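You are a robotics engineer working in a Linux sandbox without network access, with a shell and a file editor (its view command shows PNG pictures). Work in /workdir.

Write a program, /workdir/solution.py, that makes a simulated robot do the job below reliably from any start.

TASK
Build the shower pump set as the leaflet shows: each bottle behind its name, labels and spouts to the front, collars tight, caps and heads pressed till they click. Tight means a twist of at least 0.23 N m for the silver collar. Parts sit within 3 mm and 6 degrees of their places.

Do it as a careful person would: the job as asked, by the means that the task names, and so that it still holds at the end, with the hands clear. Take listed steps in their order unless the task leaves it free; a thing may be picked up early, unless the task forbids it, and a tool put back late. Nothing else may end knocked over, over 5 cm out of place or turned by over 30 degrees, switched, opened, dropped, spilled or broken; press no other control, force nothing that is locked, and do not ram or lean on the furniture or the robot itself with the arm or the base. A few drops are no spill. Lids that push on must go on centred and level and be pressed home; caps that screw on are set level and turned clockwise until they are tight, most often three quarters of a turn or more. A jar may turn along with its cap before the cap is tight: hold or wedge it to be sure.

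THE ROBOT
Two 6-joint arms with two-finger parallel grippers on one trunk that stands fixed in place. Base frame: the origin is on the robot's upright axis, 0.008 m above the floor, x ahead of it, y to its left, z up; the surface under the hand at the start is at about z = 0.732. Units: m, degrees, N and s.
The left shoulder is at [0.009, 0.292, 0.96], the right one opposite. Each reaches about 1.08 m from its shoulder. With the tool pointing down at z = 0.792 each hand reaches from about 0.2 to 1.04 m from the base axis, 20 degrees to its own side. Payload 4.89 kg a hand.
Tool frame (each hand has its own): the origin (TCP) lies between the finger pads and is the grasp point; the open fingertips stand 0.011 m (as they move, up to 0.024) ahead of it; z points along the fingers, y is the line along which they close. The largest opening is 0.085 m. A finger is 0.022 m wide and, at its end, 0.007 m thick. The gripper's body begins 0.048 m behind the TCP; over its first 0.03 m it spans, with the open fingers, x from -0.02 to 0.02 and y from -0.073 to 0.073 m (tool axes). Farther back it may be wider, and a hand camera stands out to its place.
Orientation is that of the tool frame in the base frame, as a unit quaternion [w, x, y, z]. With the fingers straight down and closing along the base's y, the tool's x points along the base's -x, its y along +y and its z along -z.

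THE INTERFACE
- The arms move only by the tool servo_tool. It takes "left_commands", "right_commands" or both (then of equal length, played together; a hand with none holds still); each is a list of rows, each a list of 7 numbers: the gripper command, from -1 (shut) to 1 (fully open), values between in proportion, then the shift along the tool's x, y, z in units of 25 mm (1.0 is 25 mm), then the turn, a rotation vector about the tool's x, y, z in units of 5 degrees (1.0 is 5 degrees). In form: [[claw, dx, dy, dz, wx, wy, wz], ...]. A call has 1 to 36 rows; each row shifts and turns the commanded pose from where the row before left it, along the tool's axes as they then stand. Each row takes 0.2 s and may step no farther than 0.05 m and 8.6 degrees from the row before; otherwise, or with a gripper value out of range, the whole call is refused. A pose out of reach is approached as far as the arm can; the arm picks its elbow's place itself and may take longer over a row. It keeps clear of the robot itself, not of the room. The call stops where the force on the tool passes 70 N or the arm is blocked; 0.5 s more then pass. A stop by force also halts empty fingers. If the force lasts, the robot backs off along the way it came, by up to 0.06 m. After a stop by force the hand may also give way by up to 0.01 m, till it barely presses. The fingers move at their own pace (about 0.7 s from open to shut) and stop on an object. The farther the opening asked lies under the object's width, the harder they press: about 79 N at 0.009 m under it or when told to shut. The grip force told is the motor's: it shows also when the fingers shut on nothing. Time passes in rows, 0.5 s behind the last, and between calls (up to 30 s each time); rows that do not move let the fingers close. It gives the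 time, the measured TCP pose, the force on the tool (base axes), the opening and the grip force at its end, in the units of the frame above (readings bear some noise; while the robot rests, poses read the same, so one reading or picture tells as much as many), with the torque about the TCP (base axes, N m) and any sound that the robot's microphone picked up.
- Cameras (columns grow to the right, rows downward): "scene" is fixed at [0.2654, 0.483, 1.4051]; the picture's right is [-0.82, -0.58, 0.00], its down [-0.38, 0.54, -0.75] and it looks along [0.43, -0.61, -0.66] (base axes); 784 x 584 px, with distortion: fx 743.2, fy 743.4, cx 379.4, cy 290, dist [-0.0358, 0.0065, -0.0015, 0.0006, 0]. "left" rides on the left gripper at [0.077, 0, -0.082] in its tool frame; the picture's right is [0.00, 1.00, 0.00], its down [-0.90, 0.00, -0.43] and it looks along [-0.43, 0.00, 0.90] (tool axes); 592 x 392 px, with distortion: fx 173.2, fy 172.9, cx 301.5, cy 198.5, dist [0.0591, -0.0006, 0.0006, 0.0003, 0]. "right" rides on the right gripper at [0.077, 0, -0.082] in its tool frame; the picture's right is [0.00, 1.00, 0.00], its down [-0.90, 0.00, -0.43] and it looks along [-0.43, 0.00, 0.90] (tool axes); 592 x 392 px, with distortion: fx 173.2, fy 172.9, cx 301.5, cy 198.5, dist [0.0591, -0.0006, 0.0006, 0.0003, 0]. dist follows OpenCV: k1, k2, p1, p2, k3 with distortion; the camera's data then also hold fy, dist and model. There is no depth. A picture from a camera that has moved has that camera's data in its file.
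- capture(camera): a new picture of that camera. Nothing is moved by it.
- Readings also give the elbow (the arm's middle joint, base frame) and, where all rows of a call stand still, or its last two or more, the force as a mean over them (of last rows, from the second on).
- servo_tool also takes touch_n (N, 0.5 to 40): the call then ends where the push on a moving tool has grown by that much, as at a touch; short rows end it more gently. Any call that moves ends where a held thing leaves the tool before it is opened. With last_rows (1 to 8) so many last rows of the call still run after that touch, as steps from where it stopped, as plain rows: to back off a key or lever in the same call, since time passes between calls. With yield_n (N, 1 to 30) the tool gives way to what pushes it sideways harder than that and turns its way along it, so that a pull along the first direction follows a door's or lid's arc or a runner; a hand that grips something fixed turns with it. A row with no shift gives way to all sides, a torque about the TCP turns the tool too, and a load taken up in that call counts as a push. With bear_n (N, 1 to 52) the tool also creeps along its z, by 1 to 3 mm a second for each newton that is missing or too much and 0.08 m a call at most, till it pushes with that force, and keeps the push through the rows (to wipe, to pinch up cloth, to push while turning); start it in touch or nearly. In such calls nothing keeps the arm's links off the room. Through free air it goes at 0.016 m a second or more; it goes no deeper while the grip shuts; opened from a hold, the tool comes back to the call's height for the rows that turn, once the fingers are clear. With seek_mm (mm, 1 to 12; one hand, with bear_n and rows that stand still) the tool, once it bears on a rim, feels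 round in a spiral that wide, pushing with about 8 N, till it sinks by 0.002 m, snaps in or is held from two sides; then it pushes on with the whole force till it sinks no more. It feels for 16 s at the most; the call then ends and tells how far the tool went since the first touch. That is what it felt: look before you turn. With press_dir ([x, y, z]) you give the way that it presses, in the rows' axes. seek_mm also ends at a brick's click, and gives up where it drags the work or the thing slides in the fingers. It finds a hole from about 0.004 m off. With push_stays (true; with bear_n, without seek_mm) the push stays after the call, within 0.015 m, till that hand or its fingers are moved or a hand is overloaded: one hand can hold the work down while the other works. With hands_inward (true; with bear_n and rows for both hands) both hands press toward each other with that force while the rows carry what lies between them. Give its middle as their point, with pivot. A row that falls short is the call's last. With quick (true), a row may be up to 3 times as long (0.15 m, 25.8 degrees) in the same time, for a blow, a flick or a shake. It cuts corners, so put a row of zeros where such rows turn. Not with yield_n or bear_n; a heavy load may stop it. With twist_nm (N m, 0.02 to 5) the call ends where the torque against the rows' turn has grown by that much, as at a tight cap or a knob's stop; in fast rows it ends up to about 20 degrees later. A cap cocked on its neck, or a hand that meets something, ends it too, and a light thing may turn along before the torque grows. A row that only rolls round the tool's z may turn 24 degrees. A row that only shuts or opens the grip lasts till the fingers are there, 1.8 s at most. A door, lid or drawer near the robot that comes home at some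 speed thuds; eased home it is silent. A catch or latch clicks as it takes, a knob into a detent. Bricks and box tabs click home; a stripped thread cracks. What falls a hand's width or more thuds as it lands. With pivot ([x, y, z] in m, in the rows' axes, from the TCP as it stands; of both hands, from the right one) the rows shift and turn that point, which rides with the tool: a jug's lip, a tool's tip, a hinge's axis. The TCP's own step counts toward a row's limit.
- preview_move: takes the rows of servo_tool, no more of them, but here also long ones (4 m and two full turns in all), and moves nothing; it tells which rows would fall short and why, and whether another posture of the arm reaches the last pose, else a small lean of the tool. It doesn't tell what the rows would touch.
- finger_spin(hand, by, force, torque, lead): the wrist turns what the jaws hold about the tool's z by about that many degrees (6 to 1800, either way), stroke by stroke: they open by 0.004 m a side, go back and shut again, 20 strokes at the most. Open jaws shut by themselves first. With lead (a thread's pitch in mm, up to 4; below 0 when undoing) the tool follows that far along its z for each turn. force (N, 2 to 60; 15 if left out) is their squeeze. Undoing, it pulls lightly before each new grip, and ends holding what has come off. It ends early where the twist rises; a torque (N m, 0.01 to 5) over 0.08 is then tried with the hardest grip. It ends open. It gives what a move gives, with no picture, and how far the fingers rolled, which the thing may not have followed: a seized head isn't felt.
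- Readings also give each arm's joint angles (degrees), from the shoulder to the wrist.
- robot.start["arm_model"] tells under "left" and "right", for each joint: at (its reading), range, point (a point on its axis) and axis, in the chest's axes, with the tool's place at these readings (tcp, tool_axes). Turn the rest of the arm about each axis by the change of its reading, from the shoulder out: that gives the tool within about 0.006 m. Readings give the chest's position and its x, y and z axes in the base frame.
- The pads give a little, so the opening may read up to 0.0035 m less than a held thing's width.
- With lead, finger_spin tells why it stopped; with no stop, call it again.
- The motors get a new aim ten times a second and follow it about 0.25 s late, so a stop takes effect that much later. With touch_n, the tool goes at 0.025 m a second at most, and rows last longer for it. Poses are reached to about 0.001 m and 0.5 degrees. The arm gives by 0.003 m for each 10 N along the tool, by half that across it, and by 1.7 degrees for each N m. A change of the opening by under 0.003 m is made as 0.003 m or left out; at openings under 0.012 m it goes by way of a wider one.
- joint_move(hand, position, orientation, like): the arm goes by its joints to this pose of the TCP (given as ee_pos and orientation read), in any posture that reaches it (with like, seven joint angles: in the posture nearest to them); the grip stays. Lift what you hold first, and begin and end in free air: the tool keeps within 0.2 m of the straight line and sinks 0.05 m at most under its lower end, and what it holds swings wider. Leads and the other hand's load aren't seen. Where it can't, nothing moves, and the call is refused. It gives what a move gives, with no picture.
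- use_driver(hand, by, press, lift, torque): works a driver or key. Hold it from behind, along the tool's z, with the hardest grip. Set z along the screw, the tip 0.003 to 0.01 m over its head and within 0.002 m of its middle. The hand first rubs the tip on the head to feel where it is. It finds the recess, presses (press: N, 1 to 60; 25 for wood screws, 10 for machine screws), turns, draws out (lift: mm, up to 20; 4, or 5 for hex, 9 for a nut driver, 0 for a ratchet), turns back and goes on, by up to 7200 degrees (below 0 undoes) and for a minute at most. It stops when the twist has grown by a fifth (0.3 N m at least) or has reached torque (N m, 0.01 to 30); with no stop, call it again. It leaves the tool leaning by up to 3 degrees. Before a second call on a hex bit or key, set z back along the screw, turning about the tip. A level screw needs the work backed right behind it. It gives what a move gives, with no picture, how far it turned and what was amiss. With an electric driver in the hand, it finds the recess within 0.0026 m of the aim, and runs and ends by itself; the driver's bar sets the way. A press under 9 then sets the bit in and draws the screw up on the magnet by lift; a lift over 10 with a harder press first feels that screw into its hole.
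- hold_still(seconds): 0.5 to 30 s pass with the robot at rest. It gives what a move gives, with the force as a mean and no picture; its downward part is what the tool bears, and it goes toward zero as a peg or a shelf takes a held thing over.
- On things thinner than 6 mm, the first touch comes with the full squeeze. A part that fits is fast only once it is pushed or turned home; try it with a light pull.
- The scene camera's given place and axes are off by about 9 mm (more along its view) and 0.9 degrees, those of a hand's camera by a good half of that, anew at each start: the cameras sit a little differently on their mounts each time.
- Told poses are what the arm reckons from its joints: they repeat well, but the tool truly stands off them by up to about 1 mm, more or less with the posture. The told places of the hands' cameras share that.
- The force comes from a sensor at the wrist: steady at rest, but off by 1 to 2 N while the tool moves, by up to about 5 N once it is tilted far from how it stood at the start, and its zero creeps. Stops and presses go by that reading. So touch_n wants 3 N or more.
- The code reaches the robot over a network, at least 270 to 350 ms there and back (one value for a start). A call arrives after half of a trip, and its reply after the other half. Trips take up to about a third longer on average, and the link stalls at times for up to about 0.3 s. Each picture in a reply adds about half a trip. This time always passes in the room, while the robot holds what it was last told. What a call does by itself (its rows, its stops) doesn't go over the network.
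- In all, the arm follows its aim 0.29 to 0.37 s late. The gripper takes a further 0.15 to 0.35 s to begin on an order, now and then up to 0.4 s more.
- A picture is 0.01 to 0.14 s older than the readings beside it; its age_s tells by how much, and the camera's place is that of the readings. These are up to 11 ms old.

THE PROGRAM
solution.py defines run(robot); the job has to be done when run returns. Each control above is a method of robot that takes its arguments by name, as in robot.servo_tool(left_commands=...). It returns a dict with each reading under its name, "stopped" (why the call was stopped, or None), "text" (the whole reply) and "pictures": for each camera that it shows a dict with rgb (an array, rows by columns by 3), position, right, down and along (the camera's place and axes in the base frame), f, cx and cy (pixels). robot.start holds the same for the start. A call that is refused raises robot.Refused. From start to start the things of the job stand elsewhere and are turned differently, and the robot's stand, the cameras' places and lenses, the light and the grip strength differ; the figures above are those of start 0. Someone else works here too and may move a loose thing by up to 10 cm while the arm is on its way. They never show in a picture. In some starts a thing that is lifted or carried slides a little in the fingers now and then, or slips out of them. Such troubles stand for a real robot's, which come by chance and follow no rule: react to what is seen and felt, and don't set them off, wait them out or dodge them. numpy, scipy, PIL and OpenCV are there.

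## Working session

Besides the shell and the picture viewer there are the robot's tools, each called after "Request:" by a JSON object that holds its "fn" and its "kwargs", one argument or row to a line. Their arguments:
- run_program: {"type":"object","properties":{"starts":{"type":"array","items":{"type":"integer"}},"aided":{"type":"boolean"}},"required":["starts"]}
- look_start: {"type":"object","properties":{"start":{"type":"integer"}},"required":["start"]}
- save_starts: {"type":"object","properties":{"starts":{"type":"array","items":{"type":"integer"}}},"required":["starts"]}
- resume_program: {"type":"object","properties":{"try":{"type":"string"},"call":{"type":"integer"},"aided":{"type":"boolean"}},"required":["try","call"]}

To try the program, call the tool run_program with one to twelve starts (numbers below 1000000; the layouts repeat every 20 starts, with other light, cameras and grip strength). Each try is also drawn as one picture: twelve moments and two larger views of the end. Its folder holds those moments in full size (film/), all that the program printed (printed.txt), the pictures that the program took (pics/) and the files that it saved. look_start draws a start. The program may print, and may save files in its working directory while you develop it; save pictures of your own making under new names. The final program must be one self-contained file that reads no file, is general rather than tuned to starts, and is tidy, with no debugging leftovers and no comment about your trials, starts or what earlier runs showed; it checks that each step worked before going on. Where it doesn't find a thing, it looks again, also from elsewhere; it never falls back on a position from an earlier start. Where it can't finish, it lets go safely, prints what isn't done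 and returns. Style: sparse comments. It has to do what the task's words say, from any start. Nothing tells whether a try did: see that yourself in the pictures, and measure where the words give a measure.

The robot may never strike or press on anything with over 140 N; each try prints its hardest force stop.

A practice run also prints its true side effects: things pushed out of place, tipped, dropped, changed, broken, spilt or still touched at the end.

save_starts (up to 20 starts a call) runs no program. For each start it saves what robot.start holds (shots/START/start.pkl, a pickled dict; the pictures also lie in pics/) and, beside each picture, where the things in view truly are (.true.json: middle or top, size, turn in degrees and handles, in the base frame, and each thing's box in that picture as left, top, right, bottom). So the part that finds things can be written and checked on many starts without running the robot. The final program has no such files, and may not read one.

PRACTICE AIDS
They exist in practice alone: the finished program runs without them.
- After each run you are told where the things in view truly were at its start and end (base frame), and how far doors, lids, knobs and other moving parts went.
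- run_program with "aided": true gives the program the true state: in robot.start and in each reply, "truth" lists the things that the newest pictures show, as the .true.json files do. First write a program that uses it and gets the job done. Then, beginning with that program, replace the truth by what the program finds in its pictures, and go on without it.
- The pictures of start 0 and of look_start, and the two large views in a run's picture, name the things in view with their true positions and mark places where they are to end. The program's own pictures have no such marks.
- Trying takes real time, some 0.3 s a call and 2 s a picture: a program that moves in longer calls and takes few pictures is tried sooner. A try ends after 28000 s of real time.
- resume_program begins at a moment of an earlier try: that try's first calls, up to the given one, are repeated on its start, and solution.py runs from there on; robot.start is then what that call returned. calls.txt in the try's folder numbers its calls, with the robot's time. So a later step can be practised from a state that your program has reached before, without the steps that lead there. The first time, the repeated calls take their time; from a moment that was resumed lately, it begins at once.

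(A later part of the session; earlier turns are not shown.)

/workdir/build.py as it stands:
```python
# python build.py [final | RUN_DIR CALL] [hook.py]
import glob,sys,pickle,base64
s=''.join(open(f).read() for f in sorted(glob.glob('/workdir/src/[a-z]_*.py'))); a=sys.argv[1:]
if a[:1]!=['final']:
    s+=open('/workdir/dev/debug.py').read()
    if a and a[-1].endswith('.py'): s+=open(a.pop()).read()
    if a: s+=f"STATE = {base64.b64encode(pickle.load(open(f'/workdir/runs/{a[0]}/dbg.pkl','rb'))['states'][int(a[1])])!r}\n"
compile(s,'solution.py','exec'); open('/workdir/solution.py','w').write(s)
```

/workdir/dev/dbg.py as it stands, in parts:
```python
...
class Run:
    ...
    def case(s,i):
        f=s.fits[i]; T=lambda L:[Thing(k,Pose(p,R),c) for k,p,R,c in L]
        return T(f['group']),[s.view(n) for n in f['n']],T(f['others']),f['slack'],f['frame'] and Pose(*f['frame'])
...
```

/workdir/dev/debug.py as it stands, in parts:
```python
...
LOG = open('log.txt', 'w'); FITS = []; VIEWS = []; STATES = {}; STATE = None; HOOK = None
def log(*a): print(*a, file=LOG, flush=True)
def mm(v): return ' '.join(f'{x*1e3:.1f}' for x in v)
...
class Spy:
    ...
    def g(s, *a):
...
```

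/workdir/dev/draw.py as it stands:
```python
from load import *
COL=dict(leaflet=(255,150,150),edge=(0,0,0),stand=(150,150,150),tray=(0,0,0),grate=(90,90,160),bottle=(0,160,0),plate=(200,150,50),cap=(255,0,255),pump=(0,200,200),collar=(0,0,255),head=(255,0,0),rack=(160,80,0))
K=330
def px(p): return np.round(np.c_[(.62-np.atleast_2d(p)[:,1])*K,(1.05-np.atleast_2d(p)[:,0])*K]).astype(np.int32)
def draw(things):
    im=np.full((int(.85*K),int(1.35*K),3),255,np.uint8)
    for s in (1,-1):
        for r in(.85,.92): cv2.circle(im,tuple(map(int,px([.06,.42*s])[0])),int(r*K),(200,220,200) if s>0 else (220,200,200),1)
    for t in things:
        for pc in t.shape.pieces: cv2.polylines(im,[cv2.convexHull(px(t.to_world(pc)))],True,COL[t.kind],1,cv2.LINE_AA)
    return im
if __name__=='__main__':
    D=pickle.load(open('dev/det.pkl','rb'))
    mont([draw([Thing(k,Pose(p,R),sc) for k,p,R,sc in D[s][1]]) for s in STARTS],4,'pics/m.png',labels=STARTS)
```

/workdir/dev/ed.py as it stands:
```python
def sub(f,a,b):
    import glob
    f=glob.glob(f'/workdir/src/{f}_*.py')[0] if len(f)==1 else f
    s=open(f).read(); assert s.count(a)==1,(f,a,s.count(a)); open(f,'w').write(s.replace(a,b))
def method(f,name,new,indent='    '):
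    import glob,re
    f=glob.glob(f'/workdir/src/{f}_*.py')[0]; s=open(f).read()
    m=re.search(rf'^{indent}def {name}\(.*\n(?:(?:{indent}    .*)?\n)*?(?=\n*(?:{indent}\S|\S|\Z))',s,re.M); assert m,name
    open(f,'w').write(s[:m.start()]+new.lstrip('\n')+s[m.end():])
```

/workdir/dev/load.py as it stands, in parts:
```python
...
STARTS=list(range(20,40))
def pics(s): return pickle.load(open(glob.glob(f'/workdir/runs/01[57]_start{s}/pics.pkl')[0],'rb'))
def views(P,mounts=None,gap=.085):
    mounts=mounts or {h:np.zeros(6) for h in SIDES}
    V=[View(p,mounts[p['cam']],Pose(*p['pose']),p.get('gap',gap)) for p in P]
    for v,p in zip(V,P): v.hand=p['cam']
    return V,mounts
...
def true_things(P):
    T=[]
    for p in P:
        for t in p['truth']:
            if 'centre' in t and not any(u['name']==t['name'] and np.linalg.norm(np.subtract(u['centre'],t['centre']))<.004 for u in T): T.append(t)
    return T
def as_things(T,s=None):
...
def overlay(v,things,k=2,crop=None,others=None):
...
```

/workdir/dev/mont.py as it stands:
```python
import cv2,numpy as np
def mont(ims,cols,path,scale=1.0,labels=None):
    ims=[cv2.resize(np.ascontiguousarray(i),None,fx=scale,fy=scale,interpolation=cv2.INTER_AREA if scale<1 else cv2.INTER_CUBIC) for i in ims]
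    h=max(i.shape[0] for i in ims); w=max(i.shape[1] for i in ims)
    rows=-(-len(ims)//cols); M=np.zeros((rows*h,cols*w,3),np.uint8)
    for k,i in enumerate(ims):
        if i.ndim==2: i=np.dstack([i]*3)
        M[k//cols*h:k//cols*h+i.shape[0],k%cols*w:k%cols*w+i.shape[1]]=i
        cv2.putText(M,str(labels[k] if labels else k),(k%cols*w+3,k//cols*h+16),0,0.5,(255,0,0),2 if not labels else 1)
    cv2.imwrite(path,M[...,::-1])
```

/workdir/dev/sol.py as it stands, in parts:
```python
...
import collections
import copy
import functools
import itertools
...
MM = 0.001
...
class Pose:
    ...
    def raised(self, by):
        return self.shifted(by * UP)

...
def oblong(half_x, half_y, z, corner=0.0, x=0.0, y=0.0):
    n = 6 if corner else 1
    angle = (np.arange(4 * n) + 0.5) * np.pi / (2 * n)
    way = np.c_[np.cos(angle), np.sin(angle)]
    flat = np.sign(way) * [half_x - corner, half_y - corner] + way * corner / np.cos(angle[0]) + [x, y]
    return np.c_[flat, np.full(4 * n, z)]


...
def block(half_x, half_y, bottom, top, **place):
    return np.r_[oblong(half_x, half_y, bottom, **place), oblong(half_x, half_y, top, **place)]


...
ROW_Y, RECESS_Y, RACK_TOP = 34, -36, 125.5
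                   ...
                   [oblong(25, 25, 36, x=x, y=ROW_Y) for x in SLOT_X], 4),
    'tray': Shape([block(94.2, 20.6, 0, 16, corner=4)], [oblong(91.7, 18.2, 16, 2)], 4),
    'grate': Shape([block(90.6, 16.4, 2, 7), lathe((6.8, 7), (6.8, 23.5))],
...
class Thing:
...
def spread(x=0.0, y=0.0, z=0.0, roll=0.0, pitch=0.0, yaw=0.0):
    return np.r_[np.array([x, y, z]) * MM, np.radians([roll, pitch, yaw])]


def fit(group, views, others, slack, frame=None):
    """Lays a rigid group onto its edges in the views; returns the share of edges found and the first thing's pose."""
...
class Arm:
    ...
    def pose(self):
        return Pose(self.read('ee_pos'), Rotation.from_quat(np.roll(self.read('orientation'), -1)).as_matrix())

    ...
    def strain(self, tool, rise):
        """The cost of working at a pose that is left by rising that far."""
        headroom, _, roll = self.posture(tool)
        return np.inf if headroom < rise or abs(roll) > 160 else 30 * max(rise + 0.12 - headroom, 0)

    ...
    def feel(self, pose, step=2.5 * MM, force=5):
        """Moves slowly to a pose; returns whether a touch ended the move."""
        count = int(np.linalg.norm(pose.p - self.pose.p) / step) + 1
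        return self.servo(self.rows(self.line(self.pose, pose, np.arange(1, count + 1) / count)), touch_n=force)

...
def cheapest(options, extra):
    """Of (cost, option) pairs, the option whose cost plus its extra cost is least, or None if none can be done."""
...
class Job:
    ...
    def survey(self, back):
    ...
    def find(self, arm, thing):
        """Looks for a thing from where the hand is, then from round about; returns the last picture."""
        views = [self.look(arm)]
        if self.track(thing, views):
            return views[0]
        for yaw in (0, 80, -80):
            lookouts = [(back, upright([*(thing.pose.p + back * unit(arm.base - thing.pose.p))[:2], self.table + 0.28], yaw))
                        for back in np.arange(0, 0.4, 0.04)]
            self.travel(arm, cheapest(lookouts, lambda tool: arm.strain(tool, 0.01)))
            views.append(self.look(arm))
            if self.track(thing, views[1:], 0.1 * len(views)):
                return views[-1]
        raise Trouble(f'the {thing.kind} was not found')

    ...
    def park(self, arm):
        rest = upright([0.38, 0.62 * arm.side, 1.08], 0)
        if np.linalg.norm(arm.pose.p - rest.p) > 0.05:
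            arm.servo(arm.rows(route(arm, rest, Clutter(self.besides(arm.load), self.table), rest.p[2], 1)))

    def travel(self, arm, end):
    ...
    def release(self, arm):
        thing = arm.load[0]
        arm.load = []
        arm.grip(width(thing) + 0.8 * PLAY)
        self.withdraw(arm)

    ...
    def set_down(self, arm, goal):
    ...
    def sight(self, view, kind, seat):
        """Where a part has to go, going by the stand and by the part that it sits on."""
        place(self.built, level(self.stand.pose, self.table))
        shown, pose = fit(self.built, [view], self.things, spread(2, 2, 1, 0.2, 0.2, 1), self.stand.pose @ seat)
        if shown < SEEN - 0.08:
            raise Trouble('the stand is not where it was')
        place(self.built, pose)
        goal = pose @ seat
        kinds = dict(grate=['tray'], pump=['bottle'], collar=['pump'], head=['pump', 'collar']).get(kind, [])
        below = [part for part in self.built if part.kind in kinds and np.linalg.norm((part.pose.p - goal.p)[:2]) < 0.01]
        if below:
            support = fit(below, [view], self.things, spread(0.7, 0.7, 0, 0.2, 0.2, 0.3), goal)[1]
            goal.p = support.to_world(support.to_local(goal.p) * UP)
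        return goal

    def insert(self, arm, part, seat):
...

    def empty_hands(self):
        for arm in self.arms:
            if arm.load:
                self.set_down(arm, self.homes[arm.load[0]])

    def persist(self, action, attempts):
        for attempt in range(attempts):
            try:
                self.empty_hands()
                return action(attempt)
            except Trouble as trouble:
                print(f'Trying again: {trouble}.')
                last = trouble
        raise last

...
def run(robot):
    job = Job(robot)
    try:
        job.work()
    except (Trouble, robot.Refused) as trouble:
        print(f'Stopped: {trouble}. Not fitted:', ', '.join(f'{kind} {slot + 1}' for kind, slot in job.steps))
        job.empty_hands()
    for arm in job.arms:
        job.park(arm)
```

```bash
cd /workdir && cat > /tmp/t.py <<'E'
import sys; sys.path.insert(0,'/workdir/dev')
from dbg import *
ims=[]
for r,i in (('018_start20',14),('018_start26',14),('018_start26',25),('018_start34',39)):
    R=Run(r); g,V,o,sl,fr=R.case(i); st=[t for t in o if t.kind=='stand'][0]
    nom=st.pose@Pose(np.array([0,RECESS_Y,14])*MM*st.scale); g[0].pose=nom
    g[0].pose=fit(g,V,o,spread(.7,.7,0,.2,.2,.3),nom)[1]; v=V[0]; v.slopes; v.rgb=(255*(v.rgb/255)**.5).astype('u1')
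    ims.append(overlay(v,g+[st],2,(nom.p,190),o+g))
mont(ims,2,'pics/m.png')
E
OMP_NUM_THREADS=1 python /tmp/t.py
```

```text
(no output)
```

View /workdir/pics/m.png

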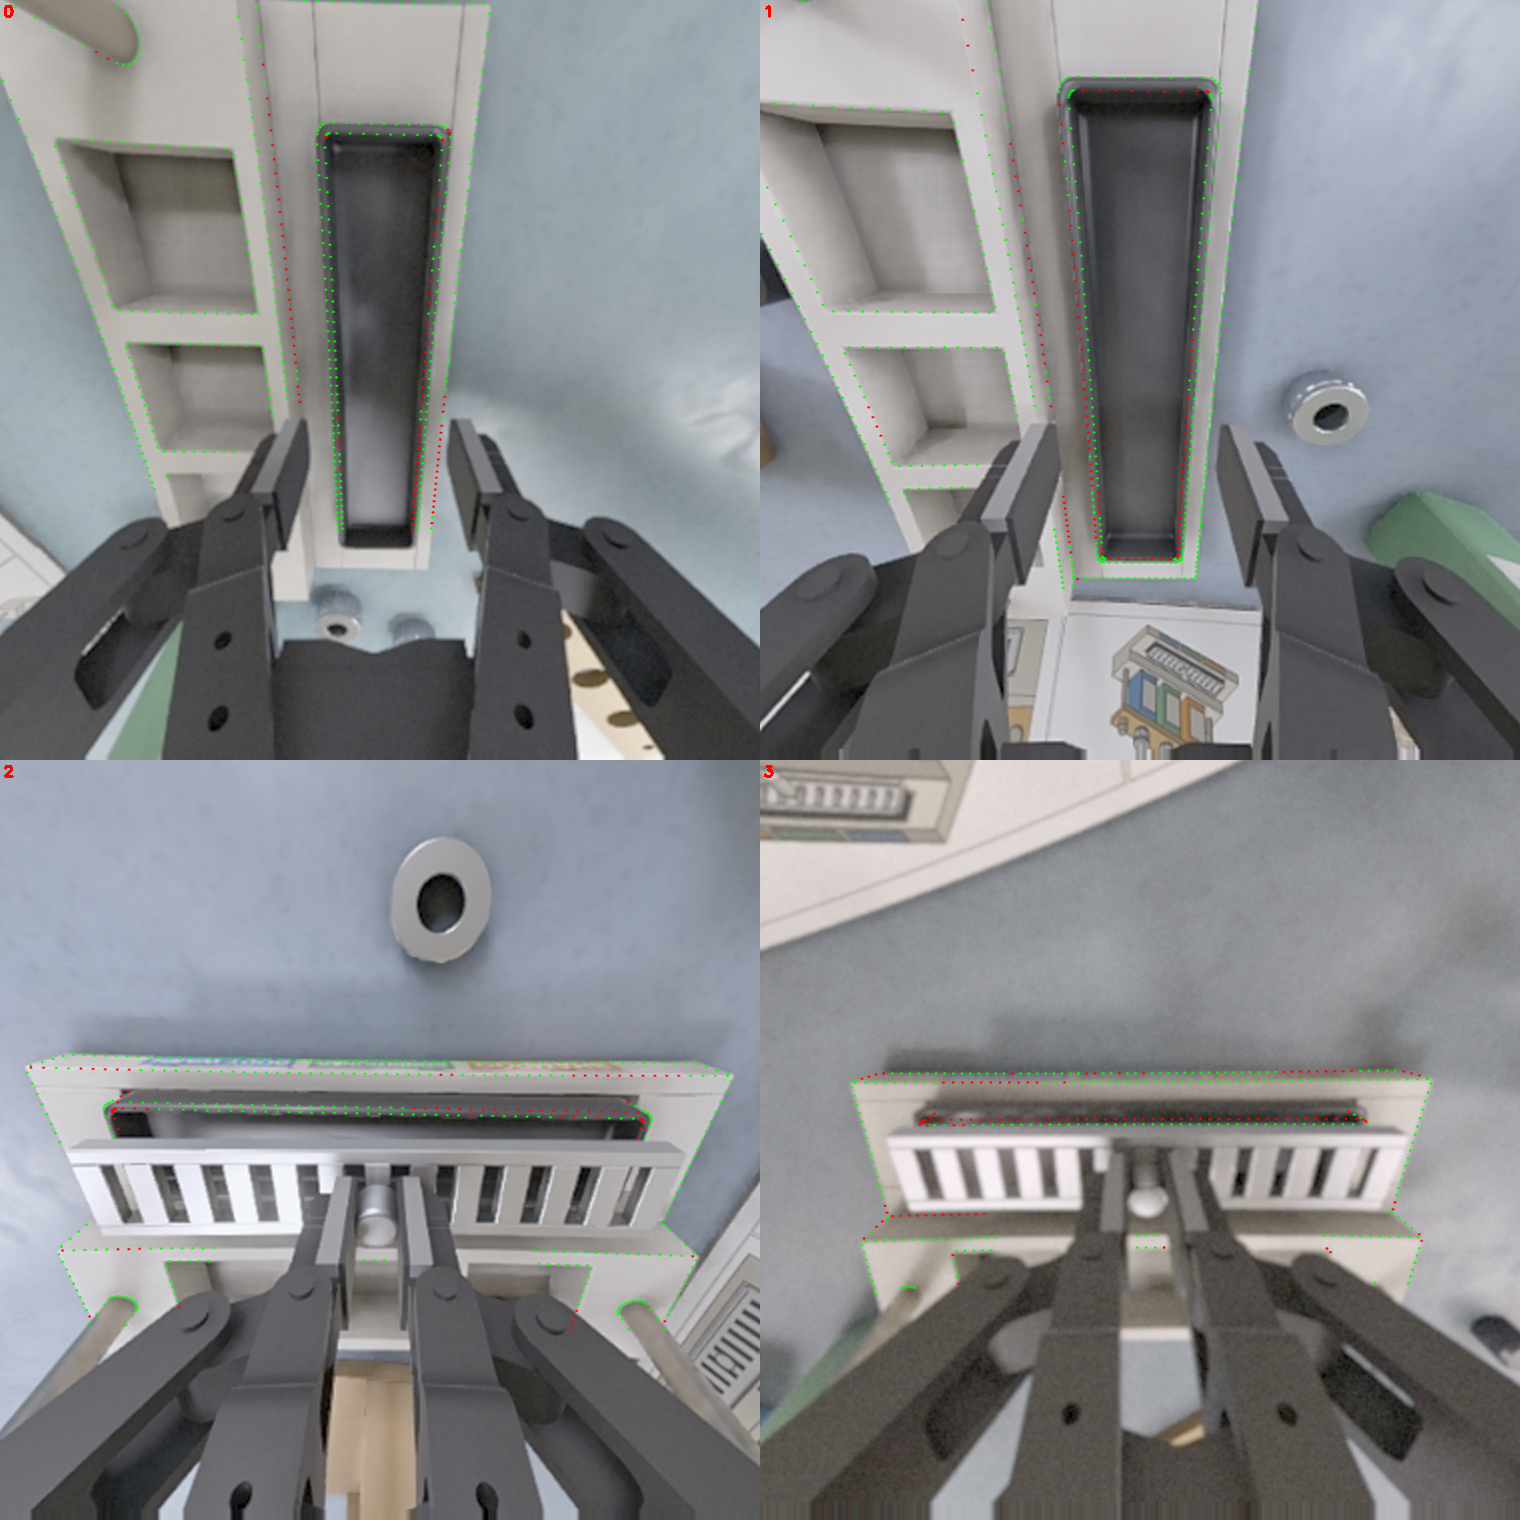

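```bash
cd /workdir && cat > /tmp/e2.py <<'E'
import sys; sys.path.insert(0,'/workdir/dev')
from ed import *
sub('a',"block(94.2, 20.6, 0, 16, corner=4)], [oblong(91.7, 18.2, 16, 2)]","block(94.5, 20.7, 0, 16.3, corner=4)], [oblong(92, 18.2, 16.3, 2)]")
sub('e',"dict(grate=['tray'], pump=","dict(pump=")
sub('e','''            self.travel(arm, cheapest(lookouts, lambda tool: arm.strain(tool, 0.01)))
''','''            self.travel(arm, cheapest(lookouts, lambda tool: arm.strain(tool, 0.01)) or arm.pose)
''')
sub('e','''        job.empty_hands()
    for arm in job.arms:
        job.park(arm)
''','''    for arm, step in itertools.product(job.arms, (job.put_back, job.let_go)):
        with contextlib.suppress(Trouble, robot.Refused):
            step(arm)
    for arm in job.arms:
        with contextlib.suppress(Trouble, robot.Refused):
            job.park(arm)
''')
method('e','empty_hands','''
    def put_back(self, arm):
        if arm.load:
            self.set_down(arm, self.homes[arm.load[0]])

    def let_go(self, arm):
        if arm.load:
            arm.feel(arm.pose.raised(self.table - arm.pose.p[2]))
            self.release(arm)
''')
sub('e','''                self.empty_hands()
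''','''                for arm in self.arms:
                    self.put_back(arm)
''')
sub('a','import copy\n','import contextlib\nimport copy\n')
sub('dev/debug.py',"def log(*a): print(*a, file=LOG, flush=True)","def log(*a): print(*a, file=LOG, flush=True)")
sub('dev/load.py',"STARTS=","sol.log=lambda *a:None\nSTARTS=")
E
python /tmp/e2.py; cat > dev/t_survey.py <<'E'
from load import *
import os
START=pickle.load(open('shots/0/start.pkl','rb')); START.pop('pictures'); D=pickle.load(open('dev/det.pkl','rb'))
def one(s):
    t0=time.time(); P=pics(s)[:12]; j=Job(types.SimpleNamespace(start=START)); j.tour=lambda b=0:views(P,{a.name:a.mount for a in j.arms})[0]
    try: j.survey(0)
    except Trouble as e: return print(s,e,flush=True)
    T,sc,z=as_things(true_things(P)); e=[(min(np.linalg.norm((t.pose.p-u.pose.p)[:2]) for u in j.things if u.kind==t.kind)*1e3,t.kind) for t in T+[Thing(k,Pose(p),1) for k,p,_,_ in D[s][1] if k=='cap']]
    print(s,f'scale {(j.scale/sc-1)*100:.1f}% z {(j.table-z)*1e3:.1f} med {np.median([a for a,_ in e]):.1f} worst {max(e)[0]:.1f} {max(e)[1]} {time.time()-t0:.0f}s',flush=True)
if __name__=='__main__':
    import multiprocessing as mp; cv2.setNumThreads(1); mp.Pool(2).map(one,[int(a) for a in sys.argv[1:]] or STARTS,1)
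E
OMP_NUM_THREADS=1 python dev/t_survey.py
```

```text
20 scale -0.2% z 0.1 med 1.1 worst 1.9 head 30s
21 scale -0.0% z -0.1 med 0.8 worst 1.6 head 31s
22 scale -0.0% z 0.0 med 0.9 worst 1.9 plate 30s
23 scale -0.2% z -0.7 med 0.7 worst 1.6 head 30s
25 scale -0.0% z 0.2 med 0.5 worst 1.0 head 31s
24 scale -0.1% z -0.2 med 0.6 worst 1.5 head 31s
27 scale -0.1% z -0.2 med 0.5 worst 1.9 pump 31s
26 scale -0.3% z -0.1 med 0.5 worst 0.8 stand 31s
29 scale -0.2% z -0.5 med 0.4 worst 0.9 head 29s
28 scale -0.2% z -0.0 med 0.5 worst 372.1 cap 29s
31 scale 0.1% z -0.8 med 1.3 worst 1.9 collar 27s
30 scale -0.2% z 0.2 med 0.6 worst 1.0 plate 29s
32 scale -0.2% z 0.2 med 0.5 worst 1.3 head 28s
33 scale -0.1% z -0.1 med 0.5 worst 1.2 head 28s
34 scale -0.3% z 0.1 med 0.6 worst 1.7 head 28s
35 scale -0.1% z -0.9 med 0.6 worst 0.9 pump 28s
36 scale -0.1% z -0.5 med 0.9 worst 1.9 head 27s
37 scale 0.1% z 0.2 med 0.7 worst 1.0 collar 28s
38 scale 0.1% z -0.4 med 0.5 worst 0.8 stand 26s
39 scale -0.2% z -0.8 med 0.7 worst 1.4 pump 27s
```

```bash
cd /workdir && OMP_NUM_THREADS=1 python dev/dry.py 20 34 && python build.py
```

```text
20 traL graL staL botL botL botL plaL capL capR pumR pumR pumR colL colL colL heaR heaR heaR | sim 750s calls 283 cpu 23
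34 traR10 graR10 staR10 botL botL botL20 plaL capR capL pumR pumR pumR colL colL colL heaR heaR heaR | sim 885s calls 300 cpu 23
```

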